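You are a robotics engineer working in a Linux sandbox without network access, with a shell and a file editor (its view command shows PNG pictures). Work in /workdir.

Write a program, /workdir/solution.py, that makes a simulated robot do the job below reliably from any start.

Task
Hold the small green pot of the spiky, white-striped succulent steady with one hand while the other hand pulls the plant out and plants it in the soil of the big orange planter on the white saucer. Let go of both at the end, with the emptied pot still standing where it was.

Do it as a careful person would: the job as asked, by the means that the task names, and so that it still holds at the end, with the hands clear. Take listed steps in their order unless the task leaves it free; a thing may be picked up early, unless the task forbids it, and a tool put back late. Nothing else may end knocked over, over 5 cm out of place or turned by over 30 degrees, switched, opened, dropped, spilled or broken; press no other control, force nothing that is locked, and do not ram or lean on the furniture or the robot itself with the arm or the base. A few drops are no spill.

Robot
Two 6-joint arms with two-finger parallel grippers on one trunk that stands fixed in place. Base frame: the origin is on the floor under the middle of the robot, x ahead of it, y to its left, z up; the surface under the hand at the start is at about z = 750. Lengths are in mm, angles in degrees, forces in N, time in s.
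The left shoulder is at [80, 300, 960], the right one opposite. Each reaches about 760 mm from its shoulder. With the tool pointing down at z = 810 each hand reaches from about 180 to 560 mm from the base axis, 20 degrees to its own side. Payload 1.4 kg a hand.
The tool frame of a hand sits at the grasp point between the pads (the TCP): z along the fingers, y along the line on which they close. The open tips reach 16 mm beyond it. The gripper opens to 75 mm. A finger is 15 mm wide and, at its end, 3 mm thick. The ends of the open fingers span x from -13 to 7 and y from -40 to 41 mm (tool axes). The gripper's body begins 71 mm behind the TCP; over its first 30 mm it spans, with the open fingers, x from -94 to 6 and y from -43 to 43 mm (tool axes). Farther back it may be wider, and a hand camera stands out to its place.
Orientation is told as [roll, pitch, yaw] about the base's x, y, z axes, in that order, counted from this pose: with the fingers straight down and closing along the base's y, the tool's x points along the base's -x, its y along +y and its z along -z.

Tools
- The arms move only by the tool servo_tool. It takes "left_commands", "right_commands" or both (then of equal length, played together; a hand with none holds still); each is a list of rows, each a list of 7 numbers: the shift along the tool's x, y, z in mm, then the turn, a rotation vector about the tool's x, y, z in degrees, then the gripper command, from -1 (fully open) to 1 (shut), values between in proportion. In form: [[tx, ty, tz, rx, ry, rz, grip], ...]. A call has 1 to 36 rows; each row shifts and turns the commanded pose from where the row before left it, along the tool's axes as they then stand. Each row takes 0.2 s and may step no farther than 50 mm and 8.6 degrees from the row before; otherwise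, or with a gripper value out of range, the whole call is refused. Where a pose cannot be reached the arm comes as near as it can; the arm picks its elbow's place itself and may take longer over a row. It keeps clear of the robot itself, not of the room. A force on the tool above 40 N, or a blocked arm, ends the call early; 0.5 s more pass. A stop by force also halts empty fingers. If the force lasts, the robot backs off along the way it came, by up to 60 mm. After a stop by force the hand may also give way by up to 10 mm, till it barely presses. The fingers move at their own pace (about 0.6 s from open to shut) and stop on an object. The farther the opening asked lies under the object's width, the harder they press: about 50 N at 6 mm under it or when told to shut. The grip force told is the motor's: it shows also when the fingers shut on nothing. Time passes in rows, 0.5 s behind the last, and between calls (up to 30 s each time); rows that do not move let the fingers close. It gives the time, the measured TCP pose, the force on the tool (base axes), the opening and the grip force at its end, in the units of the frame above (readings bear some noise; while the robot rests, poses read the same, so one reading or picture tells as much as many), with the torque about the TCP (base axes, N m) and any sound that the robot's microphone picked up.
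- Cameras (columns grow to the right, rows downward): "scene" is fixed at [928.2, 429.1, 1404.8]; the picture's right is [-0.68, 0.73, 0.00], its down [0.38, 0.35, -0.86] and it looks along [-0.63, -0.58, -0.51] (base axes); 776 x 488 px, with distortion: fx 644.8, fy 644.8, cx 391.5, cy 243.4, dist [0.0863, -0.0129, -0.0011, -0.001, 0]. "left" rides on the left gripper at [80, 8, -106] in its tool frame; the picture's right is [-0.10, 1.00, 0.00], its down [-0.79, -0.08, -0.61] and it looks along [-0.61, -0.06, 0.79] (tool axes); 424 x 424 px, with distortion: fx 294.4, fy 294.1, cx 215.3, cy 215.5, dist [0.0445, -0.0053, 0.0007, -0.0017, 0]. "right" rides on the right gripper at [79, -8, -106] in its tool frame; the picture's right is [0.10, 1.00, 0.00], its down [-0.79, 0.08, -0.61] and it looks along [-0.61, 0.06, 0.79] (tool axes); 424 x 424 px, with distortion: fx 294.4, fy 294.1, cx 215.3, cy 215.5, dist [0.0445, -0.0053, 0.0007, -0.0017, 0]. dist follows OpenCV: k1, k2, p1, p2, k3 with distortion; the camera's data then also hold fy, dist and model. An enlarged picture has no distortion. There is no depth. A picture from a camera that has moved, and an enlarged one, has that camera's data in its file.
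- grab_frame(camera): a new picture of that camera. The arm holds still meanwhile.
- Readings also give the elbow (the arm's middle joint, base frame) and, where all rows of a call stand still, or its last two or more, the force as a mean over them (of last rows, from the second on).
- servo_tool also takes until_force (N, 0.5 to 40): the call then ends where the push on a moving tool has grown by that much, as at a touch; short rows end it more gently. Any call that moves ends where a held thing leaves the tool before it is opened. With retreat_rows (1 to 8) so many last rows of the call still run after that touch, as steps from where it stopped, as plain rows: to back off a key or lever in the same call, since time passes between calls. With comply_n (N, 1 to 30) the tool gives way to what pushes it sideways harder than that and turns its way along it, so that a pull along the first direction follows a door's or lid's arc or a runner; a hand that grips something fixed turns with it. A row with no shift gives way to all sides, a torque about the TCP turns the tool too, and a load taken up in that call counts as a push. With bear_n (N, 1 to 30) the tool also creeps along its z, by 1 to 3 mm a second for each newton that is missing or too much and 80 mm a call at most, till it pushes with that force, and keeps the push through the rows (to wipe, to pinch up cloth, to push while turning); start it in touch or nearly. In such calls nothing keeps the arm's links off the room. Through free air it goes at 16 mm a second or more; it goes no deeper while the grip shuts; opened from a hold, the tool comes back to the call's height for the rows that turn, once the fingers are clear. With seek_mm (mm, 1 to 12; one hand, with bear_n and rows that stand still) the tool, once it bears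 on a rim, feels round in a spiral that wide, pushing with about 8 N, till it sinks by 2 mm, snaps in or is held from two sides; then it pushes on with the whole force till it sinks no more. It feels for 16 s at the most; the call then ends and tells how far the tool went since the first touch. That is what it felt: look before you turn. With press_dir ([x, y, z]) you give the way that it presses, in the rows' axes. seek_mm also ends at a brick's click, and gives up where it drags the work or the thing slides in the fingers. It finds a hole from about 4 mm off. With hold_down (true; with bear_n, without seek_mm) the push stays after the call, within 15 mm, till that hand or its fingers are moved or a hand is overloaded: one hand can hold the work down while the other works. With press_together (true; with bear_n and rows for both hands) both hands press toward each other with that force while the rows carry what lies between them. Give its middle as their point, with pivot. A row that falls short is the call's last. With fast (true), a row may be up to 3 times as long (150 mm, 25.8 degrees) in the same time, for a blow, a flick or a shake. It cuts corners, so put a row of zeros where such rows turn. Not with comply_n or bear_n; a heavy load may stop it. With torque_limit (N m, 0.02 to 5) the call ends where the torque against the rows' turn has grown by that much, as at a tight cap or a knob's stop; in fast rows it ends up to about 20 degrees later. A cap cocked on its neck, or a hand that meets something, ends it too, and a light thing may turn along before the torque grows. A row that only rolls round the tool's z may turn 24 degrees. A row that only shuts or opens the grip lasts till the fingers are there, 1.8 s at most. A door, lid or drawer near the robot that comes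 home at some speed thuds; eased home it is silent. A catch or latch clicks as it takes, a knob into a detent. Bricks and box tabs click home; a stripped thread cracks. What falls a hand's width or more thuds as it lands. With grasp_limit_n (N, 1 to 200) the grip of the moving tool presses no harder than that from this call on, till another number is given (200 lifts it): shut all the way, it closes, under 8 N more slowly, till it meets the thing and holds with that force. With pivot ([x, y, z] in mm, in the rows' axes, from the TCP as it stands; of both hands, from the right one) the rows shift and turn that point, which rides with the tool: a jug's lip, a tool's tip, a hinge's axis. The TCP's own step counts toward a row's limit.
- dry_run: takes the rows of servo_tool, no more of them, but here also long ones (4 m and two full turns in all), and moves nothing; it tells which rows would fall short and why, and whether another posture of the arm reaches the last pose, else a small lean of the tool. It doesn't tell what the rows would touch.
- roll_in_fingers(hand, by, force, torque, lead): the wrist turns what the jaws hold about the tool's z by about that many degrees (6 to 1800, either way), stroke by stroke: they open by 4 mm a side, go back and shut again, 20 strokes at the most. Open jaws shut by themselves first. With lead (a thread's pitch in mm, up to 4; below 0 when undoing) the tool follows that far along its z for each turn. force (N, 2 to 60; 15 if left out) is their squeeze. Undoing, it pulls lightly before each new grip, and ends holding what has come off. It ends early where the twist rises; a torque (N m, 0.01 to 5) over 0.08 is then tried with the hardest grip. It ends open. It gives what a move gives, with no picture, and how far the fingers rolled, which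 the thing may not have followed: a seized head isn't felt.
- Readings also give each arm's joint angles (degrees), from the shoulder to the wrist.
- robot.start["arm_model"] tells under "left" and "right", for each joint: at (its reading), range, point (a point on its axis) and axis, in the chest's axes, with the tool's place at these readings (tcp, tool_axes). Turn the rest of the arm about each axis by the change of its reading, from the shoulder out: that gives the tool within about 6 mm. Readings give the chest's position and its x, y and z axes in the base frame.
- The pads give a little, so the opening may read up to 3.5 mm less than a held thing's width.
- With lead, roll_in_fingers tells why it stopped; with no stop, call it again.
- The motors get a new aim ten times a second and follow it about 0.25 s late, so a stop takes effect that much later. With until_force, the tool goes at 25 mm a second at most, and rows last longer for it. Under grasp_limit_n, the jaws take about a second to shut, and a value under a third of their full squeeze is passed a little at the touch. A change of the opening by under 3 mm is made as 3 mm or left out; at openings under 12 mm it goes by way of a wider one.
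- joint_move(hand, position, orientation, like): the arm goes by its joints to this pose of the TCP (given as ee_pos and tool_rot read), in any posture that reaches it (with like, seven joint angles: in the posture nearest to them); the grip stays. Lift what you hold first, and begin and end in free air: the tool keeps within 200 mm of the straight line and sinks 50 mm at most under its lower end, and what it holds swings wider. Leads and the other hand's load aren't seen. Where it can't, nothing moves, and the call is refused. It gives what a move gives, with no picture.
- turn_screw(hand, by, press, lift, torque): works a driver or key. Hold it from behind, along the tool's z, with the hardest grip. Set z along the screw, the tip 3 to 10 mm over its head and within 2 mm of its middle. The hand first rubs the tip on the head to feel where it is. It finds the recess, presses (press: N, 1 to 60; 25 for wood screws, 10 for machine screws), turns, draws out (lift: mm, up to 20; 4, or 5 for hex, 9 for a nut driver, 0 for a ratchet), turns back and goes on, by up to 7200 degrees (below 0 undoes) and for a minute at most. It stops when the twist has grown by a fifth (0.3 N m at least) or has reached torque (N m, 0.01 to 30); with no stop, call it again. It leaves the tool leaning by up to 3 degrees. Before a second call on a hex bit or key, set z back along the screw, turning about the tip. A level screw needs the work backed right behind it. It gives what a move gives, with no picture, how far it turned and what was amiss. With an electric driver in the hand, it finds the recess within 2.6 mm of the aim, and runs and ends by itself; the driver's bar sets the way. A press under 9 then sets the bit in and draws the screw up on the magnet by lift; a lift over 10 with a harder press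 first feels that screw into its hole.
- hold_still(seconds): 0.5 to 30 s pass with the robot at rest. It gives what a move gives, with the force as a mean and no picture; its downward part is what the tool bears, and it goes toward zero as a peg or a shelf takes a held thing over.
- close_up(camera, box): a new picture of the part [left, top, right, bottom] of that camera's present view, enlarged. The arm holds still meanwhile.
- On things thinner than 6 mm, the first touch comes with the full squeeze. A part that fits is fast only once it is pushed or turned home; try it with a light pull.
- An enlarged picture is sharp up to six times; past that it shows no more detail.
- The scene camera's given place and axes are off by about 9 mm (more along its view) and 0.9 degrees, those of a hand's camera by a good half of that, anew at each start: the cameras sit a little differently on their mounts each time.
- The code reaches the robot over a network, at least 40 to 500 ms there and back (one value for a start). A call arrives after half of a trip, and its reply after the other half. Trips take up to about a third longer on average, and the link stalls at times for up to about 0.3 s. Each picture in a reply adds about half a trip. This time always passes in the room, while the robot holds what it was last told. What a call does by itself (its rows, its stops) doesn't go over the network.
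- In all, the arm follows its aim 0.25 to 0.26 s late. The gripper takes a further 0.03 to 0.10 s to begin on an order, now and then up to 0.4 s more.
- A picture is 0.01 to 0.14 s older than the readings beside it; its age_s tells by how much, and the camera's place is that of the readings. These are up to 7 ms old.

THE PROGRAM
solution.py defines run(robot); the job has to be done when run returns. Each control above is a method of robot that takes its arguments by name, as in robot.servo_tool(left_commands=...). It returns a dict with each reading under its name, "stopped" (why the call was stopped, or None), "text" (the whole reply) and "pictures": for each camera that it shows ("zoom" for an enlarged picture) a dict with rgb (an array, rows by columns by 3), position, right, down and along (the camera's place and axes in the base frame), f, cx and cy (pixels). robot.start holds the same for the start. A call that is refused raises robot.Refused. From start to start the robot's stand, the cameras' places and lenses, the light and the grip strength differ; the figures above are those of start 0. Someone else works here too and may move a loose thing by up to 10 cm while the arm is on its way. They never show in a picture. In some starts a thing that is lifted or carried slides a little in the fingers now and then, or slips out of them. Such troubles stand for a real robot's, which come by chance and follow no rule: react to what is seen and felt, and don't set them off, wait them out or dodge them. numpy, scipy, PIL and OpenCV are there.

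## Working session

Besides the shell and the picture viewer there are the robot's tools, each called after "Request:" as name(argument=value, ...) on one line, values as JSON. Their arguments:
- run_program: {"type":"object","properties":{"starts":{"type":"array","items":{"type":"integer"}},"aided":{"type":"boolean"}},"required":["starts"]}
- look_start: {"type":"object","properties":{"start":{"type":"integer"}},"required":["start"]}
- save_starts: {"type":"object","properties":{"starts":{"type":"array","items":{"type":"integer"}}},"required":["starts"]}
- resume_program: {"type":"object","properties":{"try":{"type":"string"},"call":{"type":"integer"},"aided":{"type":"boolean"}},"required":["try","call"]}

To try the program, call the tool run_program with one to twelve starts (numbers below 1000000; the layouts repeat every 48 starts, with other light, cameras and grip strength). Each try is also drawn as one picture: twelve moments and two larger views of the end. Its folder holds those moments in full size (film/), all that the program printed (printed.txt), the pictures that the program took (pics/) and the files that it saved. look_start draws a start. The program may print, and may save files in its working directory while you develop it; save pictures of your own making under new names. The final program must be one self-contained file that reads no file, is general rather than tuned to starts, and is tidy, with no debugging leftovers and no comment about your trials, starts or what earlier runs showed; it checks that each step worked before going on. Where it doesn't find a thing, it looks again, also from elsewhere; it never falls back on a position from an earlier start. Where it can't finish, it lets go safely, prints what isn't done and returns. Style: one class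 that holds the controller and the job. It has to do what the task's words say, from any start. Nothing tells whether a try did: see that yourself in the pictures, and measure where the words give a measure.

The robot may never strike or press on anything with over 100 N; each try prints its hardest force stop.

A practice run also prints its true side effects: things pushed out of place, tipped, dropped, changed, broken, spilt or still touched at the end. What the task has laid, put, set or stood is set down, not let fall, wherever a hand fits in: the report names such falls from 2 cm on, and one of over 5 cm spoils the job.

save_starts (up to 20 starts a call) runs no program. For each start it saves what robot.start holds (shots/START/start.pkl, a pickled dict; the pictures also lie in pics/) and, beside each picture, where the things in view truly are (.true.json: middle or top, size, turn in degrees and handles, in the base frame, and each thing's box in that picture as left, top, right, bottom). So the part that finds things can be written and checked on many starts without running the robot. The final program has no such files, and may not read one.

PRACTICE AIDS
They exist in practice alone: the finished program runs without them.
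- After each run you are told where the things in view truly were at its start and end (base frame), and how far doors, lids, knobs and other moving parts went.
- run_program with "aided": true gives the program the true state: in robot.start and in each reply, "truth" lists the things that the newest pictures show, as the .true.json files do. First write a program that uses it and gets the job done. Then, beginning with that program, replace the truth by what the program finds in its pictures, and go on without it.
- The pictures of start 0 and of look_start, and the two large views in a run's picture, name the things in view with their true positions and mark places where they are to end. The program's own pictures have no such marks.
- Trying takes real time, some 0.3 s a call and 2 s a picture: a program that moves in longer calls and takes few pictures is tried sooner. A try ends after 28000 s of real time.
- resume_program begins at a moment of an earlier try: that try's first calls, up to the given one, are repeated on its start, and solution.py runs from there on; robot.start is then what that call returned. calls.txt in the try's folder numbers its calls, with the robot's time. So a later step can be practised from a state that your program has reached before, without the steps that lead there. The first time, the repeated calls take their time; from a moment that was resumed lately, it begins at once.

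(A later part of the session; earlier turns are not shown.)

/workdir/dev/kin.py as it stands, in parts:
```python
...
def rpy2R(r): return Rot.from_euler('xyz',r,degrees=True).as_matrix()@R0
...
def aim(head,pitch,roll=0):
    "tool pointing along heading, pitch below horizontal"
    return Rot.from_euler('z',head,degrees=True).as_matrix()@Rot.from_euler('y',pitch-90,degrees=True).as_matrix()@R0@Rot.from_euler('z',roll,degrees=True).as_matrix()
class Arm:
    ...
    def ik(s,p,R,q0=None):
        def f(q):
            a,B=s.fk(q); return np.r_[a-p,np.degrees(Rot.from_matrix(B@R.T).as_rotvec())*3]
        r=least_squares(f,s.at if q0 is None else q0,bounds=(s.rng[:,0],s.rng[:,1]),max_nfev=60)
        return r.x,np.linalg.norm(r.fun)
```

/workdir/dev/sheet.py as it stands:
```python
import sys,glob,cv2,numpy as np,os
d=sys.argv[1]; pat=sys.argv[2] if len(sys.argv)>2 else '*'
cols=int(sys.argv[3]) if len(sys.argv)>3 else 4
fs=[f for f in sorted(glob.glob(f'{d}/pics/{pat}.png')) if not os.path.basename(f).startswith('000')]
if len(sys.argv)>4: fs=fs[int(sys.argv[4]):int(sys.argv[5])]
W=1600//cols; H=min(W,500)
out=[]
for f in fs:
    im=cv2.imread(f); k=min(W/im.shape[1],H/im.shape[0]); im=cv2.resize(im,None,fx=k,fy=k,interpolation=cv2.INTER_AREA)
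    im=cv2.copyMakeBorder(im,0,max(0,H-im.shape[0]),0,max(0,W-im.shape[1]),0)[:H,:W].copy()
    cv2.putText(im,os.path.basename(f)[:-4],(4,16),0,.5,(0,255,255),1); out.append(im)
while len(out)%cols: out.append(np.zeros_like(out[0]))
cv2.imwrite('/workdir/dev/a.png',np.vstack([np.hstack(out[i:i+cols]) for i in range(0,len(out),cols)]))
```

Request:
run_program(starts=[0,7], aided=true)

```text
start 0: the program ran to its end; ended at 36 s after 36 calls; force stops 0; side effects: none; picture: runs/006_start0/film.png
truly, at the start (base frame, mm): zebra haworthia nursery pot middle [510.0, 50.0, 779.0], turned -90.0 degrees; zebra haworthia middle [510.0, 48.0, 806.0], turned -90.0 degrees; terracotta-coloured planter middle [515.0, -199.0, 815.0], turned -90.0 degrees; jade crassula middle [472.0, -151.0, 841.0], turned -90.0 degrees; white saucer middle [510.0, -200.0, 761.0], turned -90.0 degrees; metal scoop middle [695.0, 250.0, 771.0], turned 82.0 degrees; dusty empty nursery pot middle [734.0, -458.0, 773.0], turned -82.0 degrees; watering jug middle [735.0, 535.0, 822.0], turned 110.0 degrees; green echeveria middle [805.0, -231.0, 801.0], turned -89.0 degrees; green echeveria nursery pot middle [809.0, -229.0, 779.0], turned -89.0 degrees
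truly, at the end (base frame, mm): zebra haworthia nursery pot middle [510.0, 50.0, 779.0], turned -90.0 degrees; zebra haworthia middle [510.0, 48.0, 806.0], turned -90.0 degrees; jade crassula middle [472.0, -151.0, 841.0], turned -90.0 degrees; terracotta-coloured planter middle [515.0, -199.0, 815.0], turned -90.0 degrees; white saucer middle [510.0, -200.0, 761.0], turned -90.0 degrees; metal scoop middle [695.0, 250.0, 771.0], turned 82.0 degrees; potting mix tub middle [775.0, 35.0, 785.0], turned -90.0 degrees; spoon middle [772.0, 250.0, 759.0], turned -84.0 degrees; gravel cup middle [865.0, 180.0, 793.0], turned -90.0 degrees; green echeveria middle [805.0, -231.0, 801.0], turned -89.0 degrees; plant mister trigger middle [865.0, 311.0, 930.0], turned to -0.0 degrees (shut 0.0, open 20.0); green echeveria nursery pot middle [809.0, -229.0, 779.0], turned -89.0 degrees; plant mister middle [875.0, 340.0, 862.0], turned 70.0 degrees
truly, parts that move: plant mister trigger turns from 0 (shut) to 20 (open) degrees: -0 at the start, -0 to -0 on the way, -0 at the end
[398.4 303.5 885.7]
[398.4 303.5 885.7]
[398.4 303.5 885.7]
2 [398.1 303.7 885.8] [0.0, 0.4, 0.4]
2 [396.3 303.6 886.3] [-2.0, -0.1, -1.5]
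2 [396.3 303.2 887.8] [-1.5, -0.1, -1.2]
2 [397.1 303.1 890.3] [-1.0, 0.2, -1.0]
-2 [397.4 303.4 890.2] [-0.2, 0.4, -0.9]
-2 [398.9 303.3 889.6] [0.8, 1.2, 1.5]
-2 [398.9 302.8 888.3] [1.5, 0.8, 0.8]
-2 [399.2 303.  886.9] [1.9, 0.2, 1.3]
2 [399.  304.  886.9] [-2.4, 0.1, 0.5]
2 [399.  305.  886.8] [0.4, -1.2, 1.5]
2 [399.5 307.  886.9] [1.7, -0.8, 0.8]
2 [399.3 308.9 887. ] [2.5, -1.0, 1.7]
-2 [399.1 308.2 886.8] [1.5, 0.0, 0.8]
-2 [399.4 307.  887.2] [3.2, -0.3, 0.0]
-2 [399.  306.5 886.9] [0.6, 1.4, -0.5]
-2 [399.3 304.6 886.9] [0.7, 0.9, 1.1]
go left [489.1 168.4 905.2] -> [488.5 170.  905.3] err [-0.6  1.6  0.1] rot [0.3 0.1 0.7] F [-5.8, 0.1, -0.6]
go left [489.1 168.4 905.2] -> [489.4 168.1 904.5] err [ 0.3 -0.3 -0.7] rot [ 0.  -0.1 -0.2] F [-1.3, 0.5, -1.4]
go right [ 400 -300  980] -> [ 398.  -300.2  975.3] err [-2.  -0.2 -4.7] rot None F [-3.4, 0.9, -3.0]
go right [ 370.6  -58.4 1012.9] -> [ 371.7  -60.  1015.8] err [ 1.1 -1.6  2.9] rot [ 0.1 -0.1  0.1] F [3.2, 2.2, 1.6]
go right [426.4 -15.  876.3] -> [423.8 -16.9 878.1] err [-2.6 -1.9  1.8] rot [-0.1 -0.3  0.1] F [-4.6, -3.3, 1.8]
go right [426.4 -15.  876.3] -> [429.8 -13.8 878.9] err [3.4 1.2 2.6] rot [ 0.1 -0.4 -0. ] F [-1.3, -1.1, 0.6]
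go right [426.4 -15.  876.3] -> [429.1 -12.7 878.9] err [2.7 2.3 2.6] rot [ 0.2 -0.6  0.1] F [0.5, -1.1, 0.4]
go left [501.4  98.7 834.5] -> [500.7  97.8 838.2] err [-0.7 -0.9  3.7] rot [-0.5 -0.4 -0.6] F [-4.1, 2.0, 1.9]
go left [501.4  98.7 834.5] -> [500.8  98.6 834.9] err [-0.6 -0.1  0.4] rot [0.2 0.  0.3] F [-0.9, 0.8, 0.9]
go right [461.2  12.1 852.9] -> [459.3  10.6 851.3] err [-1.9 -1.5 -1.6] rot [-0.4  0.1 -0.3] F [-2.4, -2.5, 2.7]
go right [461.2  12.1 852.9] -> [461.5  12.6 853.2] err [0.3 0.5 0.3] rot [0.2 0.  0.1] F [-3.5, -2.0, 1.6]
  TRUE  nursery pot [510.0, 50.0, 779.0] yaw -90.0 tilt 0 [750.0, 808.0]
  TRUE ra haworthia [510.0, 48.0, 806.0] yaw -90.0 tilt 0 [753.0, 859.0]
  TRUE ured planter [515.0, -199.0, 815.0] yaw -90.0 tilt 0 [754.0, 875.0]
  TRUE ade crassula [472.0, -151.0, 841.0] yaw -90.0 tilt 0 [757.0, 925.0]

start 7: the program ran to its end; ended at 35 s after 38 calls; force stops 0; side effects: none; picture: runs/006_start7/film.png
truly, at the start (base frame, mm): zebra haworthia nursery pot middle [610.0, 150.0, 779.0], turned -90.0 degrees; zebra haworthia middle [610.0, 148.0, 806.0], turned -90.0 degrees; terracotta-coloured planter middle [615.0, -99.0, 815.0], turned -90.0 degrees; jade crassula middle [572.0, -51.0, 841.0], turned -90.0 degrees; white saucer middle [610.0, -100.0, 761.0], turned -90.0 degrees; metal scoop middle [795.0, 350.0, 771.0], turned 82.0 degrees
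truly, at the end (base frame, mm): zebra haworthia nursery pot middle [610.0, 150.0, 779.0], turned -90.0 degrees; zebra haworthia middle [610.0, 148.0, 806.0], turned -90.0 degrees; jade crassula middle [572.0, -51.0, 841.0], turned -90.0 degrees; terracotta-coloured planter middle [615.0, -99.0, 815.0], turned -90.0 degrees; metal scoop middle [795.0, 350.0, 771.0], turned 82.0 degrees; white saucer middle [610.0, -100.0, 761.0], turned -90.0 degrees; potting mix tub middle [875.0, 135.0, 785.0], turned -90.0 degrees; spoon middle [872.0, 350.0, 759.0], turned -84.0 degrees; gravel cup middle [965.0, 280.0, 793.0], turned -90.0 degrees; plant mister trigger middle [965.0, 411.0, 930.0], turned to -0.0 degrees (shut 0.0, open 20.0); green echeveria middle [905.0, -131.0, 801.0], turned -89.0 degrees
truly, parts that move: plant mister trigger turns from 0 (shut) to 20 (open) degrees: -0 at the start, -0 to -0 on the way, -0 at the end
[397.8 301.2 893.8]
[397.8 301.2 893.8]
[397.8 301.2 893.8]
2 [396.7 301.2 894.2] [-1.4, 0.3, -0.8]
2 [396.2 301.4 894.3] [0.0, 0.0, -1.2]
2 [395.7 301.  896.1] [-1.4, -0.7, -1.4]
2 [395.2 301.3 896.5] [-0.8, 1.0, -1.8]
-2 [395.4 301.  896.3] [1.1, 0.5, -1.3]
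-2 [396.2 301.3 896.2] [1.0, 0.0, -0.6]
-2 [397.1 301.3 895.8] [0.9, 0.6, -0.6]
-2 [398.  301.2 894.6] [3.6, -0.2, 1.1]
2 [397.9 302.3 894.7] [1.1, -1.1, 0.7]
2 [397.7 303.7 894.6] [0.6, -1.6, 1.0]
2 [397.6 305.7 894.6] [0.8, -0.9, 1.1]
2 [397.6 308.3 894.5] [0.6, -1.3, 1.0]
-2 [397.5 307.6 894.5] [1.3, -0.6, 0.7]
-2 [397.9 306.7 894.6] [1.2, 0.1, 1.0]
-2 [397.5 305.7 894.7] [0.2, 0.7, 0.4]
-2 [397.8 303.7 894.3] [1.1, 0.0, 1.4]
go left [589.1 268.4 905.2] -> [596.9 265.7 911.2] err [ 7.8 -2.7  6. ] rot [ 0.8 -3.1  0.6] F [-7.8, -2.8, 0.0]
go left [589.1 268.4 905.2] -> [609.5 267.2 907.9] err [20.4 -1.2  2.7] rot [ 0.9 -5.9  0.2] F [-6.0, -2.1, -2.3]
go left [589.1 268.4 905.2] -> [600.2 266.5 899.5] err [11.1 -1.9 -5.7] rot [ 0.5 -3.2  0.4] F [-3.4, -2.2, -3.3]
go right [ 400 -300  980] -> [ 399.6 -300.6  973.1] err [-0.4 -0.6 -6.9] rot None F [-3.3, 0.0, -4.0]
go right [ 473.3   38.2 1012.9] -> [ 471.3   39.  1026.5] err [-2.   0.8 13.6] rot [ 0.6 -0.9  0.1] F [-2.8, -2.5, 0.8]
go right [528.   82.9 876.3] -> [526.4  79.6 872. ] err [-1.6 -3.3 -4.3] rot [-1.1  0.3 -0.3] F [-5.6, -3.7, 1.9]
go right [528.   82.9 876.3] -> [528.2  82.5 876.7] err [ 0.2 -0.4  0.4] rot [-0.  -0.2  0. ] F [-6.1, -4.6, 1.7]
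go left [601.4 198.7 834.5] -> [570.5 199.1 832.7] err [-30.9   0.4  -1.8] rot [-0.9  6.1  0. ] F [15.6, 2.3, -0.5]
go left [601.4 198.7 834.5] -> [601.9 197.3 847.2] err [ 0.5 -1.4 12.7] rot [-0.4 -1.  -0.2] F [6.6, 1.5, 1.5]
go left [601.4 198.7 834.5] -> [601.3 198.8 833.2] err [-0.1  0.1 -1.3] rot [ 0.1  0.1 -0.1] F [3.3, 0.6, -0.1]
go right [562.2 110.9 852.9] -> [563.3 112.8 857. ] err [1.1 1.9 4.1] rot [ 0.6 -0.9  0. ] F [-9.0, -6.5, 1.8]
go right [562.2 110.9 852.9] -> [563.4 111.7 853.8] err [1.2 0.8 0.9] rot [-0.  -0.1  0. ] F [-4.8, -3.8, 0.1]
go right [562.2 110.9 852.9] -> [563.4 111.4 853.8] err [1.2 0.5 0.9] rot [ 0.1 -0.2  0. ] F [-1.2, 0.1, 0.6]
  TRUE  nursery pot [610.0, 150.0, 779.0] yaw -90.0 tilt 0 [750.0, 808.0]
  TRUE ra haworthia [610.0, 148.0, 806.0] yaw -90.0 tilt 0 [753.0, 859.0]
  TRUE ured planter [615.0, -99.0, 815.0] yaw -90.0 tilt 0 [754.0, 875.0]
  TRUE ade crassula [572.0, -51.0, 841.0] yaw -90.0 tilt 0 [757.0, 925.0]
```

```bash
cd /workdir; mkdir -p dev/tmp/pics; rm -f dev/tmp/pics/*; for s in 0 7; do for f in runs/006_start$s/pics/0[1-9]*.png; do cp $f dev/tmp/pics/s${s}_$(basename $f); done; done; python3 dev/sheet.py dev/tmp '*' 4
```

```text
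(no output)
```

View /workdir/dev/a.png

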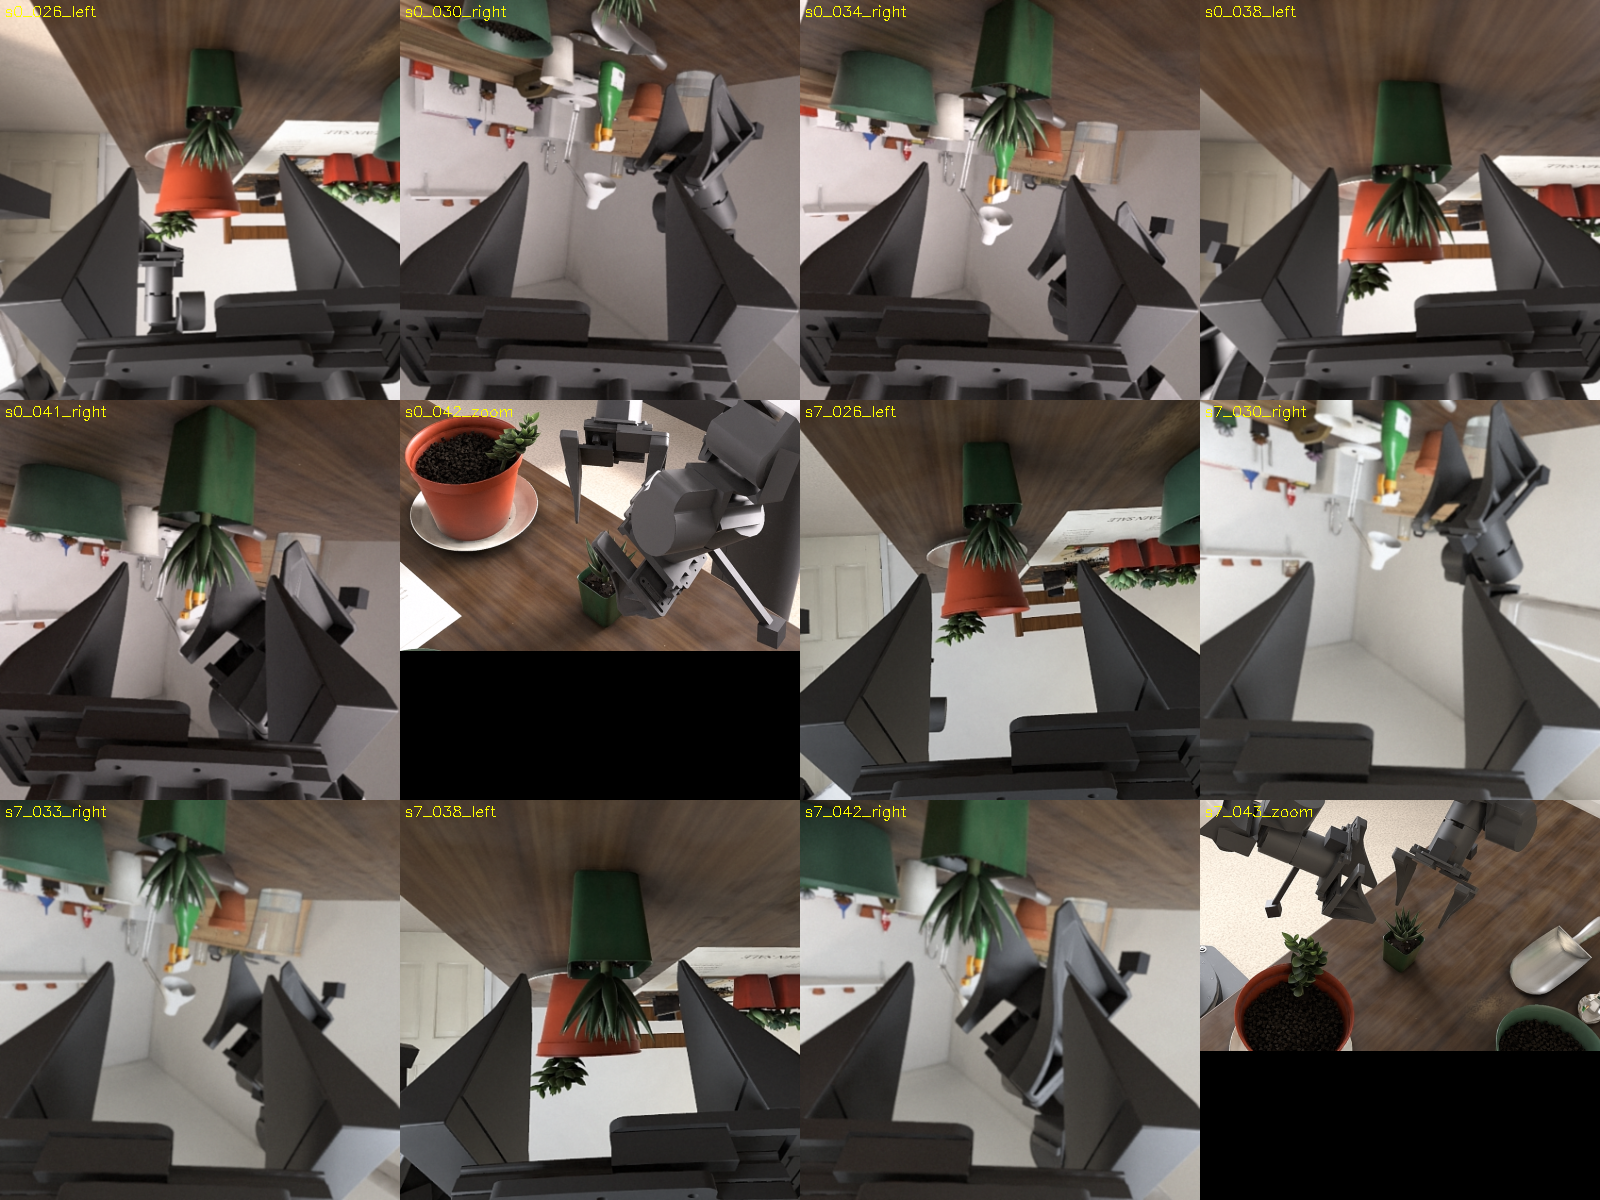

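```bash
cd /workdir; cat > dev/cam.py <<'E'
import numpy as np, cv2, json, pickle
from scipy.spatial.transform import Rotation as Rot
class Cam:
    def __init__(s,pic):
        s.rgb=pic.get('rgb'); s.p=np.array(pic['position'],float)
        s.R=Rot.from_matrix(np.array([pic['right'],pic['down'],pic['along']],float).T).as_matrix()
        s.K=np.array([[pic['f'],0,pic['cx']],[0,pic.get('fy',pic['f']),pic['cy']],[0,0,1.]])
        s.d=np.array(pic.get('dist',np.zeros(5)),float)
    def proj(s,P):
        Q=(np.asarray(P,float)-s.p)@s.R; x=Q[...,0]/Q[...,2]; y=Q[...,1]/Q[...,2]
        k1,k2,p1,p2,k3=s.d; r2=x*x+y*y; g=1+k1*r2+k2*r2*r2
        return np.stack([s.K[0,0]*(x*g+2*p1*x*y+p2*(r2+2*x*x))+s.K[0,2],s.K[1,1]*(y*g+p1*(r2+2*y*y)+2*p2*x*y)+s.K[1,2]],-1)
    def ray(s,uv):
        n=cv2.undistortPoints(np.array(uv,float).reshape(-1,1,2),s.K,s.d).reshape(-1,2)
        v=np.c_[n,np.ones(len(n))]@s.R.T
        return (v/np.linalg.norm(v,axis=1)[:,None]).reshape(np.shape(uv)[:-1]+(3,))
    def hit(s,uv,z):
        v=s.ray(uv); return s.p+v*((z-s.p[2])/v[...,2])[...,None]
def loadpng(f):
    d=json.load(open(f[:-4]+'.json')); d['rgb']=cv2.imread(f)[:,:,::-1].copy(); return Cam(d)
def rsq(h,r,z,n=8):
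    out=[]
    for k in range(4):
        a=np.radians(90*k+np.linspace(0,90,n)); c=(h-r)*np.array([[1,1],[-1,1],[-1,-1],[1,-1]][k])
        out.append(np.c_[c[0]+r*np.cos(a),c[1]+r*np.sin(a),np.full(n,z)])
    return np.vstack(out)
E
cat > dev/t2.py <<'E'
from cam import *
c=loadpng('../runs/005_start0/pics/001_zoom.png')
im=cv2.resize(c.rgb[:,:,::-1],None,fx=2,fy=2,interpolation=cv2.INTER_CUBIC)
P=np.array([510,50,750.])
top=c.proj(P+rsq(25.5,5,58)); print(top.min(0),top.max(0))
sh=np.array([368.5,0])-[(top[:,0].min()+top[:,0].max())/2,0]; sh[1]=342-top[:,1].max()
for q in (rsq(25.5,5,58),rsq(20,5,0),rsq(23.5,4,50)):
    cv2.polylines(im,[np.round((c.proj(P+q)+sh+.5)*2).astype(np.int32)],True,(0,255,255),1)
for z in range(50,111,10):
    u=(c.proj(P+[0,0,z])+sh+.5)*2; cv2.circle(im,tuple(u.astype(int)),3,(0,0,255),-1)
cv2.imwrite('a.png',im[:,300:1200])
E
cd dev; python3 t2.py
```

```text
[221.33054695 198.41243683] [470.41437344 386.6178778 ]
```

View /workdir/dev/a.png

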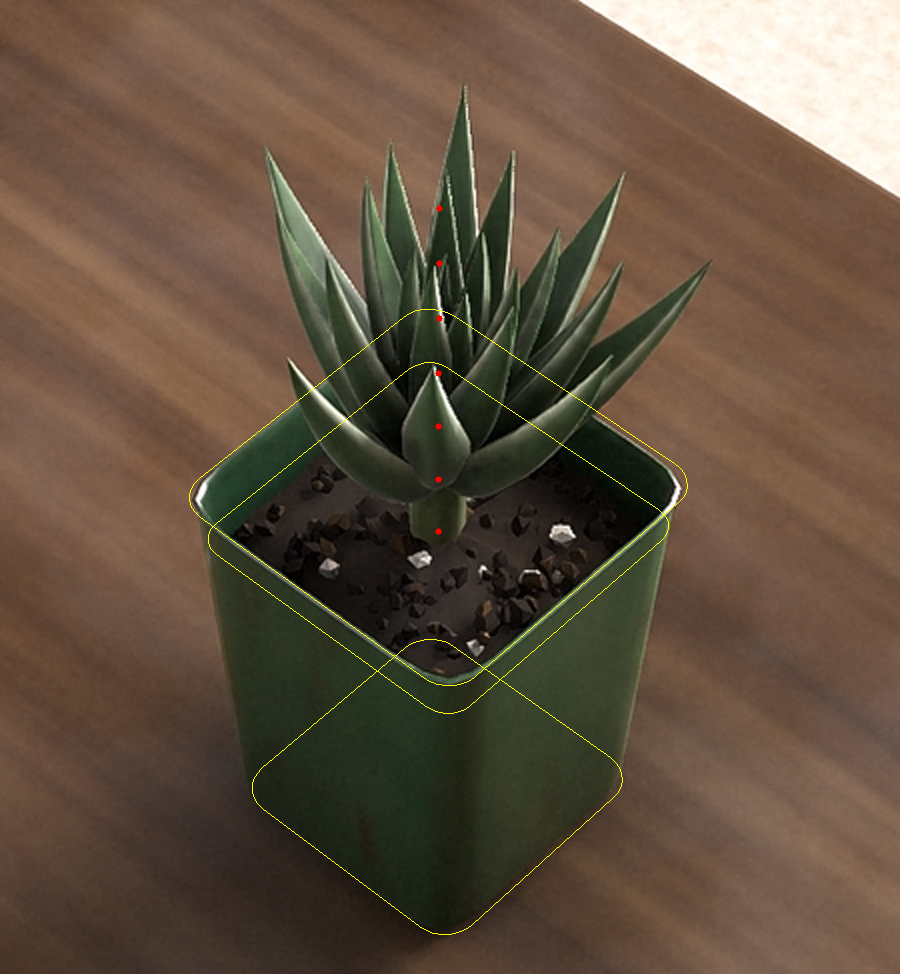

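```bash
cd /workdir/dev; cat > t3.py <<'E'
from kin import *
np.set_printoptions(precision=1,suppress=True,linewidth=200)
for s in range(0,60,2):
    st=pickle.load(open(f'../shots/{s}/start.pkl','rb'))
    o=[s]
    for h in ('left','right'):
        p=st['pictures'][h]; R=rpy2R(st[h+'_tool_rot'])
        o+=[p['f'],p['rgb'].shape[:2],R.T@(p['position']-st[h+'_ee_pos']),np.round(R.T@p['along']*100)]
    print(*o,st['pictures']['scene']['f'],st['pictures']['scene']['rgb'].shape, st['right_ee_pos'])
st=pickle.load(open('../shots/0/start.pkl','rb'))
L=Arm(st,'left')
for x,y in [(560,100),(610,100),(610,150),(660,100),(660,200)]:
    for head in (-90,-85,-80,-75,-70,-60):
        R=aim(head,32); d=np.array([np.cos(np.radians(head)),np.sin(np.radians(head)),0])
        g=np.array([x,y,792.])-d*12
        print((x,y),head,*[ (lambda q,e:f'{q} {e:.0f} |')(*L.ik(g-R[:,2]*b,R)) for b in (0,50,100)])
E
python3 t3.py
```

```text
0 294.4 (424, 424) [  80.4    7.5 -106.3] [-61.  -6.  79.] 294.4 (424, 424) [  79.5   -7.7 -106.8] [-61.   6.  79.] 644.8 (488, 776, 3) [397.8, -299.6, 884.7]
2 294.4 (424, 424) [  78.9    7.5 -106.5] [-61.  -6.  79.] 294.4 (424, 424) [  79.2   -8.2 -106.6] [-61.   6.  79.] 644.8 (488, 776, 3) [396.6, -300.0, 886.7]
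4 294.4 (424, 424) [  79.     7.3 -106.5] [-61.  -6.  79.] 294.4 (424, 424) [  79.9   -8.  -107.1] [-61.   6.  79.] 609.6 (488, 776, 3) [397.8, -299.6, 884.4]
6 294.4 (424, 424) [  80.     7.3 -106.6] [-61.  -6.  79.] 294.4 (424, 424) [  79.8   -7.6 -106.9] [-61.   6.  79.] 644.8 (488, 776, 3) [397.4, -300.3, 884.8]
8 294.4 (424, 424) [  79.3    8.2 -106.4] [-61.  -6.  79.] 294.4 (424, 424) [  79.1   -7.8 -106.7] [-61.   6.  79.] 491.9 (488, 776, 3) [397.8, -301.2, 884.5]
10 294.4 (424, 424) [  80.3    7.5 -106.6] [-61.  -6.  79.] 294.4 (424, 424) [  79.6   -7.4 -107.1] [-61.   6.  79.] 644.8 (488, 776, 3) [396.4, -300.0, 884.3]
12 294.4 (424, 424) [  78.3    8.  -106.6] [-61.  -6.  79.] 294.4 (424, 424) [  79.5   -8.2 -106.7] [-61.   6.  79.] 644.8 (488, 776, 3) [398.0, -303.2, 884.7]
14 294.4 (424, 424) [  78.7    7.  -106.6] [-61.  -6.  79.] 294.4 (424, 424) [  79.7   -8.2 -107.1] [-61.   6.  79.] 580.8 (488, 776, 3) [399.1, -303.4, 884.3]
16 294.4 (424, 424) [  79.     7.4 -106.7] [-61.  -6.  79.] 294.4 (424, 424) [  79.5   -8.1 -107. ] [-61.   6.  79.] 617.7 (488, 776, 3) [397.5, -299.8, 887.1]
18 294.4 (424, 424) [  79.2    8.3 -106.4] [-61.  -6.  79.] 294.4 (424, 424) [  78.6   -7.7 -106.8] [-61.   6.  79.] 577.4 (488, 776, 3) [397.4, -299.6, 884.9]
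20 294.4 (424, 424) [  79.2    7.2 -106.5] [-61.  -6.  79.] 294.4 (424, 424) [  79.9   -8.3 -107. ] [-61.   6.  79.] 597.3 (488, 776, 3) [397.5, -299.2, 884.3]
22 294.4 (424, 424) [  79.8    8.5 -106.4] [-61.  -6.  79.] 294.4 (424, 424) [  79.    -7.9 -107.1] [-61.   6.  79.] 530.9 (488, 776, 3) [398.2, -300.6, 884.4]
24 294.4 (424, 424) [  79.7    6.8 -106.6] [-61.  -6.  79.] 294.4 (424, 424) [  80.    -7.5 -107.2] [-61.   6.  79.] 644.8 (488, 776, 3) [398.1, -302.8, 884.2]
26 294.4 (424, 424) [  79.     7.4 -106.5] [-61.  -6.  79.] 294.4 (424, 424) [  79.7   -8.4 -107.2] [-61.   6.  79.] 585.9 (488, 776, 3) [397.5, -302.7, 884.3]
28 294.4 (424, 424) [  79.4    7.2 -106.4] [-61.  -6.  79.] 294.4 (424, 424) [  79.7   -7.9 -107. ] [-61.   6.  79.] 635.2 (488, 776, 3) [397.4, -300.7, 884.5]
30 294.4 (424, 424) [  79.1    7.9 -106.6] [-61.  -6.  79.] 294.4 (424, 424) [  79.1   -8.1 -106.7] [-61.   6.  79.] 644.8 (488, 776, 3) [396.7, -302.4, 884.5]
32 294.4 (424, 424) [  79.     7.3 -106.4] [-61.  -6.  79.] 294.4 (424, 424) [  80.    -8.  -106.8] [-61.   6.  79.] 557.9 (488, 776, 3) [399.5, -299.9, 884.6]
34 294.4 (424, 424) [  80.1    7.8 -106.7] [-61.  -6.  79.] 294.4 (424, 424) [  79.3   -7.5 -106.9] [-61.   6.  79.] 607.7 (488, 776, 3) [397.5, -301.3, 884.4]
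36 294.4 (424, 424) [  78.7    7.5 -106.7] [-61.  -6.  79.] 294.4 (424, 424) [  79.5   -8.  -107. ] [-61.   6.  79.] 549.2 (488, 776, 3) [398.0, -302.8, 884.3]
38 294.4 (424, 424) [  78.4    8.3 -106.5] [-61.  -6.  79.] 294.4 (424, 424) [  79.3   -8.3 -107.1] [-61.   6.  79.] 554.7 (488, 776, 3) [397.4, -302.8, 884.3]
40 294.4 (424, 424) [  79.     7.4 -106.5] [-61.  -6.  79.] 294.4 (424, 424) [  79.7   -8.2 -106.9] [-61.   6.  79.] 615.3 (488, 776, 3) [397.3, -303.1, 884.4]
42 294.4 (424, 424) [  79.4    8.6 -106.6] [-61.  -6.  79.] 294.4 (424, 424) [  79.1   -7.6 -106.8] [-61.   6.  79.] 644.8 (488, 776, 3) [397.4, -300.4, 884.7]
44 294.4 (424, 424) [  78.8    7.4 -106.3] [-61.  -6.  79.] 294.4 (424, 424) [  79.6   -8.4 -107.2] [-61.   6.  79.] 614.5 (488, 776, 3) [398.2, -299.6, 884.4]
46 294.4 (424, 424) [  79.     7.3 -106.7] [-61.  -6.  79.] 294.4 (424, 424) [  79.6   -7.9 -106.7] [-61.   6.  79.] 549.0 (488, 776, 3) [397.6, -299.8, 884.4]
48 294.4 (424, 424) [  79.6    7.2 -106.4] [-61.  -6.  79.] 294.4 (424, 424) [  79.8   -7.8 -106.7] [-61.   6.  79.] 644.8 (488, 776, 3) [397.7, -301.1, 884.6]
50 294.4 (424, 424) [  79.9    8.8 -106.1] [-61.  -6.  79.] 294.4 (424, 424) [  79.2   -8.1 -106.8] [-61.   6.  79.] 574.3 (488, 776, 3) [395.9, -299.4, 885.8]
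52 294.4 (424, 424) [  79.3    8.6 -106.3] [-61.  -6.  79.] 294.4 (424, 424) [  79.3   -7.8 -107.1] [-61.   6.  79.] 559.9 (488, 776, 3) [398.0, -300.5, 884.5]
54 294.4 (424, 424) [  78.9    7.  -106.6] [-61.  -6.  79.] 294.4 (424, 424) [  79.7   -7.9 -106.8] [-61.   6.  79.] 644.8 (488, 776, 3) [397.3, -302.8, 884.7]
56 294.4 (424, 424) [  79.1    7.2 -106.6] [-61.  -6.  79.] 294.4 (424, 424) [  80.    -8.  -106.6] [-61.   6.  79.] 493.4 (488, 776, 3) [398.0, -299.6, 884.7]
58 294.4 (424, 424) [  79.1    8.3 -106.3] [-61.  -6.  79.] 294.4 (424, 424) [  76.9   -7.7 -103.6] [-61.   6.  79.] 549.5 (488, 776, 3) [396.5, -299.9, 884.4]
(560, 100) -90 [  8.   62.4  62.7  42.3  32.9 -75.2] 0 | [  3.2  61.3  58.3  55.3  32.1 -84. ] 0 | [ -1.7  62.5  49.7  70.4  32.  -93.2] 0 |
(560, 100) -85 [  8.2  57.7  72.8  29.3  34.4 -66.1] 0 | [  3.4  54.8  71.3  40.8  33.  -74.5] 0 | [ -1.6  53.7  66.6  54.3  32.2 -83.7] 0 |
(560, 100) -80 [  8.6  54.1  81.   17.9  36.5 -57.6] 0 | [  3.7  49.8  81.7  27.8  34.5 -65.3] 0 | [ -1.4  47.   79.5  40.1  33.  -74.1] 0 |
(560, 100) -75 [  9.1  51.3  87.7   7.8  39.3 -49.8] 0 | [  4.2  45.7  90.3  16.2  36.8 -56.7] 0 | [ -0.9  41.5  90.2  27.1  34.7 -64.7] 0 |
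(560, 100) -70 [  9.7  49.   93.4  -0.8  42.6 -42.9] 0 | [  5.   42.4  97.6   5.9  39.7 -48.7] 0 | [ -0.2  36.9  99.3  15.4  37.1 -55.8] 0 |
(560, 100) -60 [ 11.4  45.8 102.1 -14.5  50.5 -31. ] 0 | [  7.   37.6 109.1 -10.6  47.4 -35.1] 0 | [  2.1  29.9 113.8  -4.   44.1 -40.2] 0 |
(610, 100) -90 [  7.3  86.7  13.8  66.9  32.8 -75.5] 2 | [  3.   83.6  13.8  74.8  32.3 -82.1] 6 | [ -1.4  80.7  13.8  81.5  32.1 -87.8] 12 |
(610, 100) -85 [  7.5  72.7  42.6  45.6  34.1 -67.3] 0 | [  3.   70.7  40.   56.6  32.9 -75.1] 0 | [ -1.5  72.7  29.6  72.   32.2 -83.4] 0 |
(610, 100) -80 [  7.8  66.2  56.6  31.1  36.2 -58.8] 0 | [  3.3  62.   57.9  39.8  34.4 -65.9] 0 | [ -1.3  59.8  55.4  51.1  33.1 -73.8] 0 |
(610, 100) -75 [  8.2  61.8  66.4  19.5  38.8 -51. ] 0 | [  3.8  56.3  70.   26.4  36.6 -57.3] 0 | [ -0.8  52.3  70.3  36.   34.7 -64.6] 0 |
(610, 100) -70 [  8.8  58.6  73.9   9.9  42.  -44. ] 0 | [  4.4  52.   79.3  15.2  39.5 -49.4] 0 | [ -0.2  46.7  81.7  23.1  37.1 -55.8] 0 |
(610, 100) -60 [ 10.2  54.1  84.9  -5.   49.7 -32.1] 0 | [  6.3  46.   93.   -2.4  46.9 -35.9] 0 | [  1.8  38.6  98.6   2.6  43.9 -40.5] 0 |
(610, 150) -90 [  2.2  86.5  13.8  73.4  32.2 -83.7] 5 | [ -2.2  83.6  13.8  80.3  32.1 -89.6] 11 | [ -6.5  80.6  13.8  86.   32.4 -94.6] 19 |
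(610, 150) -85 [  2.2  75.1  37.2  56.3  32.7 -76.6] 0 | [ -2.3  77.4  26.2  72.1  32.1 -84.9] 0 | [ -6.8  80.6  13.8  86.   32.1 -91.4] 5 |
(610, 150) -80 [  2.4  67.1  54.   39.9  34.1 -67.5] 0 | [ -2.2  64.8  51.8  51.1  32.9 -75.4] 0 | [ -6.8  64.9  45.1  64.9  32.1 -84. ] 0 |
(610, 150) -75 [  2.7  62.   65.1  26.9  36.1 -58.9] 0 | [ -1.8  57.9  66.   36.1  34.3 -66.2] 0 | [ -6.6  55.5  63.5  47.8  33.  -74.4] 0 |
(610, 150) -70 [  3.2  58.2  73.6  16.   38.8 -51.1] 0 | [ -1.4  52.8  76.6  23.5  36.5 -57.6] 0 | [ -6.2  48.9  76.7  33.5  34.6 -65.1] 0 |
(610, 150) -60 [  4.4  53.1  86.   -1.2  45.6 -37.7] 0 | [  0.1  45.8  92.3   3.2  42.8 -42.4] 0 | [ -4.6  39.4  96.   10.2  40.  -48.2] 0 |
(660, 100) -90 [  7.   87.7  13.8  53.5  33.8 -66.5] 27 | [  3.   84.6  13.8  60.9  32.8 -72.2] 30 | [ -1.1  81.6  13.8  67.2  32.2 -77.3] 35 |
(660, 100) -85 [  7.1  87.7  13.8  51.5  34.9 -61.8] 17 | [  3.   84.5  13.8  59.9  33.5 -68.1] 18 | [ -1.1  81.4  13.8  67.3  32.6 -74. ] 21 |
(660, 100) -80 [  7.2  87.7  13.8  49.6  36.4 -57.1] 8 | [  3.1  84.3  13.8  58.9  34.6 -64. ] 6 | [ -1.1  81.1  13.8  67.2  33.3 -70.5] 8 |
(660, 100) -75 [  7.5  81.5  26.4  40.6  38.4 -52. ] 0 | [  3.5  72.9  37.1  43.1  36.5 -57.8] 0 | [ -0.8  68.6  39.   50.9  34.7 -64.4] 0 |
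(660, 100) -70 [  8.   72.7  45.2  25.2  41.5 -44.9] 0 | [  4.   64.7  54.3  27.9  39.2 -49.9] 0 | [ -0.2  59.   58.5  34.   37.1 -55.8] 0 |
(660, 100) -60 [  9.3  64.9  62.8   6.9  49.  -32.9] 0 | [  5.7  56.   73.5   7.5  46.4 -36.5] 0 | [  1.6  48.4  80.7  10.9  43.8 -40.7] 0 |
(660, 200) -90 [ -2.5  87.   13.8  64.6  32.5 -80.4] 35 | [ -6.5  84.1  13.8  70.2  32.3 -85.1] 41 | [-10.4  81.2  13.8  74.6  32.3 -88.8] 50 |
(660, 200) -85 [ -2.6  87.1  13.8  62.4  32.7 -75.6] 24 | [ -6.7  84.1  13.8  69.1  32.3 -81. ] 29 | [-10.7  81.1  13.8  74.6  32.1 -85.7] 36 |
(660, 200) -80 [ -2.6  87.1  13.8  60.3  33.3 -70.8] 14 | [ -6.8  84.   13.8  68.   32.5 -77. ] 17 | [-11.   81.   13.8  74.6  32.1 -82.4] 22 |
(660, 200) -75 [ -2.5  87.1  13.8  58.2  34.3 -66. ] 4 | [ -6.7  83.9  13.8  66.9  33.1 -72.8] 5 | [-11.   80.8  13.8  74.5  32.4 -79.1] 9 |
(660, 200) -70 [ -2.3  75.2  38.5  40.3  36.1 -58.9] 0 | [ -6.5  70.5  41.   47.9  34.4 -65.7] 0 | [-10.9  68.9  37.7  59.2  33.1 -73.2] 0 |
(660, 200) -60 [ -1.3  64.3  62.3  15.8  41.9 -44.1] 0 | [ -5.5  57.4  68.9  20.1  39.5 -49.3] 0 | [ -9.9  51.9  72.1  27.2  37.2 -55.3] 0 |
```

```bash
cd /workdir/dev; cat > t3.py <<'E'
from kin import *
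import cv2
np.set_printoptions(precision=1,suppress=True,linewidth=200)
ims=[]
for s in range(1,60,2):
    st=pickle.load(open(f'../shots/{s}/start.pkl','rb'))
    o=[s]
    for h in ('left','right'):
        p=st['pictures'][h]; R=rpy2R(st[h+'_tool_rot'])
        o+=[p['f'],p['cx'],p['cy'],p['dist'][0],p['rgb'].shape[:2],R.T@(p['position']-st[h+'_ee_pos']),np.round(R.T@p['along']*100)]
    print(*o,st['pictures']['scene']['f'],st['pictures']['scene']['rgb'].shape, st['right_ee_pos'])
for s in range(12):
    st=pickle.load(open(f'../shots/{s}/start.pkl','rb'))
    for h in ('left','right'): ims.append(cv2.resize(st['pictures'][h]['rgb'][:,:,::-1],(266,266),interpolation=cv2.INTER_AREA))
cv2.imwrite('a.png',np.vstack([np.hstack(ims[i:i+6]) for i in range(0,24,6)]))
E
python3 t3.py; cat ../runs/006_start7/pics/038_left.json;  cat ../runs/006_start7/pics/000_left.json
```

```text
1 294.4 215.3 215.5 0.0445 (424, 424) [  79.7    7.4 -106.6] [-61.  -6.  79.] 294.4 215.3 215.5 0.0445 (424, 424) [  79.9   -7.6 -106.9] [-61.   6.  79.] 644.8 (488, 776, 3) [396.9, -303.4, 884.4]
3 294.4 215.3 215.5 0.0445 (424, 424) [  80.1    7.7 -106.6] [-61.  -6.  79.] 294.4 215.3 215.5 0.0445 (424, 424) [  79.8   -7.6 -107.1] [-61.   6.  79.] 597.3 (488, 776, 3) [398.4, -300.6, 884.4]
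5 294.4 215.3 215.5 0.0445 (424, 424) [  80.1    8.  -106.5] [-61.  -6.  79.] 294.4 215.3 215.5 0.0445 (424, 424) [  79.4   -7.3 -107. ] [-61.   6.  79.] 550.3 (488, 776, 3) [398.6, -300.0, 884.4]
7 294.4 215.3 215.5 0.0445 (424, 424) [  79.1    8.6 -106.6] [-61.  -6.  79.] 294.4 215.3 215.5 0.0445 (424, 424) [  79.1   -8.3 -106.9] [-61.   6.  79.] 580.1 (488, 776, 3) [400.9, -300.0, 890.1]
9 294.4 215.3 215.5 0.0445 (424, 424) [  79.7    7.3 -106.3] [-61.  -6.  79.] 294.4 215.3 215.5 0.0445 (424, 424) [  79.9   -7.9 -106.8] [-61.   6.  79.] 556.2 (488, 776, 3) [397.7, -300.4, 884.6]
11 294.4 215.3 215.5 0.0445 (424, 424) [  79.8    7.2 -106.5] [-61.  -6.  79.] 294.4 215.3 215.5 0.0445 (424, 424) [  80.1   -7.4 -107.1] [-61.   6.  79.] 554.5 (488, 776, 3) [398.0, -300.1, 884.4]
13 294.4 215.3 215.5 0.0445 (424, 424) [  79.3    8.5 -106.4] [-61.  -6.  79.] 294.4 215.3 215.5 0.0445 (424, 424) [  78.9   -8.  -106.6] [-61.   6.  79.] 589.2 (488, 776, 3) [396.6, -300.4, 884.5]
15 294.4 215.3 215.5 0.0445 (424, 424) [  79.     8.1 -106.8] [-61.  -6.  79.] 294.4 215.3 215.5 0.0445 (424, 424) [  79.1   -8.2 -107.1] [-61.   6.  79.] 561.8 (488, 776, 3) [398.1, -299.6, 884.5]
17 294.4 215.3 215.5 0.0445 (424, 424) [  78.7    7.4 -106.6] [-61.  -6.  79.] 294.4 215.3 215.5 0.0445 (424, 424) [  79.9   -8.1 -106.7] [-61.   6.  79.] 550.1 (488, 776, 3) [397.6, -300.8, 884.5]
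19 294.4 215.3 215.5 0.0445 (424, 424) [  79.3    7.3 -106.6] [-61.  -6.  79.] 294.4 215.3 215.5 0.0445 (424, 424) [  80.    -7.9 -107.1] [-61.   6.  79.] 644.8 (488, 776, 3) [398.2, -301.9, 884.5]
21 294.4 215.3 215.5 0.0445 (424, 424) [  79.5    6.9 -106.3] [-61.  -6.  79.] 294.4 215.3 215.5 0.0445 (424, 424) [  80.1   -7.5 -106.8] [-61.   6.  79.] 617.8 (488, 776, 3) [393.9, -299.9, 884.6]
23 294.4 215.3 215.5 0.0445 (424, 424) [  80.1    8.3 -106.4] [-61.  -6.  79.] 294.4 215.3 215.5 0.0445 (424, 424) [  79.3   -7.2 -107.1] [-61.   6.  79.] 644.8 (488, 776, 3) [397.5, -298.5, 884.3]
25 294.4 215.3 215.5 0.0445 (424, 424) [  79.4    8.5 -106.5] [-61.  -6.  79.] 294.4 215.3 215.5 0.0445 (424, 424) [  78.9   -7.7 -107.2] [-61.   6.  79.] 615.4 (488, 776, 3) [394.3, -302.4, 883.9]
27 294.4 215.3 215.5 0.0445 (424, 424) [  78.9    8.1 -106.5] [-61.  -6.  79.] 294.4 215.3 215.5 0.0445 (424, 424) [  79.3   -8.  -106.8] [-61.   6.  79.] 619.3 (488, 776, 3) [397.1, -299.8, 884.6]
29 294.4 215.3 215.5 0.0445 (424, 424) [  80.6    7.3 -106. ] [-61.  -6.  79.] 294.4 215.3 215.5 0.0445 (424, 424) [  79.9   -8.  -106.6] [-61.   6.  79.] 550.3 (488, 776, 3) [396.8, -302.8, 884.5]
31 294.4 215.3 215.5 0.0445 (424, 424) [  79.2    6.8 -106.3] [-61.  -6.  79.] 294.4 215.3 215.5 0.0445 (424, 424) [  78.5   -8.3 -105.3] [-61.   6.  79.] 575.3 (488, 776, 3) [398.7, -299.5, 884.2]
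33 294.4 215.3 215.5 0.0445 (424, 424) [  79.1    7.3 -106.5] [-61.  -6.  79.] 294.4 215.3 215.5 0.0445 (424, 424) [  79.6   -8.  -106.9] [-61.   6.  79.] 597.8 (488, 776, 3) [397.0, -302.6, 884.3]
35 294.4 215.3 215.5 0.0445 (424, 424) [  79.4    8.2 -106.3] [-61.  -6.  79.] 294.4 215.3 215.5 0.0445 (424, 424) [  79.2   -7.8 -107. ] [-61.   6.  79.] 644.8 (488, 776, 3) [399.7, -299.3, 889.3]
37 294.4 215.3 215.5 0.0445 (424, 424) [  78.7    7.6 -106.5] [-61.  -6.  79.] 294.4 215.3 215.5 0.0445 (424, 424) [  79.6   -8.3 -106.9] [-61.   6.  79.] 550.5 (488, 776, 3) [398.9, -302.5, 884.3]
39 294.4 215.3 215.5 0.0445 (424, 424) [ 73.4   7.5 -99.4] [-61.  -6.  79.] 294.4 215.3 215.5 0.0445 (424, 424) [  79.5   -8.2 -106.8] [-61.   6.  79.] 623.4 (488, 776, 3) [397.9, -302.7, 884.5]
41 294.4 215.3 215.5 0.0445 (424, 424) [  80.2    7.1 -106.6] [-61.  -6.  79.] 294.4 215.3 215.5 0.0445 (424, 424) [  79.9   -7.4 -106.9] [-61.   6.  79.] 644.8 (488, 776, 3) [397.9, -301.0, 884.8]
43 294.4 215.3 215.5 0.0445 (424, 424) [  78.8    8.1 -106.9] [-61.  -6.  79.] 294.4 215.3 215.5 0.0445 (424, 424) [  79.4   -8.2 -106.8] [-61.   6.  79.] 588.8 (488, 776, 3) [398.7, -301.3, 884.7]
45 294.4 215.3 215.5 0.0445 (424, 424) [  79.2    8.5 -106.6] [-61.  -6.  79.] 294.4 215.3 215.5 0.0445 (424, 424) [  78.9   -7.7 -107. ] [-61.   6.  79.] 545.6 (488, 776, 3) [397.9, -299.6, 884.4]
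47 294.4 215.3 215.5 0.0445 (424, 424) [  79.1    7.5 -106.8] [-61.  -6.  79.] 294.4 215.3 215.5 0.0445 (424, 424) [  78.8   -7.9 -105.7] [-61.   6.  79.] 612.6 (488, 776, 3) [398.4, -301.1, 885.7]
49 294.4 215.3 215.5 0.0445 (424, 424) [  79.2    8.5 -106.5] [-61.  -6.  79.] 294.4 215.3 215.5 0.0445 (424, 424) [  79.3   -8.1 -107. ] [-61.   6.  79.] 644.8 (488, 776, 3) [397.0, -303.2, 884.4]
51 294.4 215.3 215.5 0.0445 (424, 424) [  79.5    7.3 -106.7] [-61.  -6.  79.] 294.4 215.3 215.5 0.0445 (424, 424) [  80.    -8.1 -106.6] [-61.   6.  79.] 551.8 (488, 776, 3) [398.4, -300.5, 884.6]
53 294.4 215.3 215.5 0.0445 (424, 424) [  79.     7.3 -106.7] [-61.  -6.  79.] 294.4 215.3 215.5 0.0445 (424, 424) [  80.2   -8.  -106.8] [-61.   6.  79.] 551.2 (488, 776, 3) [398.6, -300.2, 884.4]
55 294.4 215.3 215.5 0.0445 (424, 424) [  80.1    7.  -106.4] [-61.  -6.  79.] 294.4 215.3 215.5 0.0445 (424, 424) [  80.1   -6.9 -107. ] [-61.   6.  79.] 644.8 (488, 776, 3) [400.1, -300.0, 888.6]
57 294.4 215.3 215.5 0.0445 (424, 424) [  80.5    7.7 -106.8] [-61.  -6.  79.] 294.4 215.3 215.5 0.0445 (424, 424) [  79.5   -7.3 -107. ] [-61.   6.  79.] 606.2 (488, 776, 3) [397.8, -302.6, 884.2]
59 294.4 215.3 215.5 0.0445 (424, 424) [  79.3    8.4 -106.6] [-61.  -6.  79.] 294.4 215.3 215.5 0.0445 (424, 424) [  79.1   -8.  -106.8] [-61.   6.  79.] 561.9 (488, 776, 3) [397.8, -302.5, 884.5]
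{"position": [586.6, 330.1, 852.8], "right": [0.9922, 0.1048, 0.0679], "down": [-0.0533, -0.1361, 0.9892], "along": [0.1128, -0.9851, -0.1295], "f": 294.4, "cx": 215.3, "cy": 215.5, "fy": 294.1, "dist": [0.0445, -0.0053, 0.0007, -0.0017, 0], "model": "radial", "age_s": 0.032}{"position": [318.2, 309.6, 1000.0], "right": [0.1033, 0.9946, 0.005], "down": [0.7833, -0.0844, 0.6159], "along": [0.613, -0.0597, -0.7878], "f": 294.4, "cx": 215.3, "cy": 215.5, "fy": 294.1, "dist": [0.0445, -0.0053, 0.0007, -0.0017, 0], "model": "radial", "age_s": 0.047}
```

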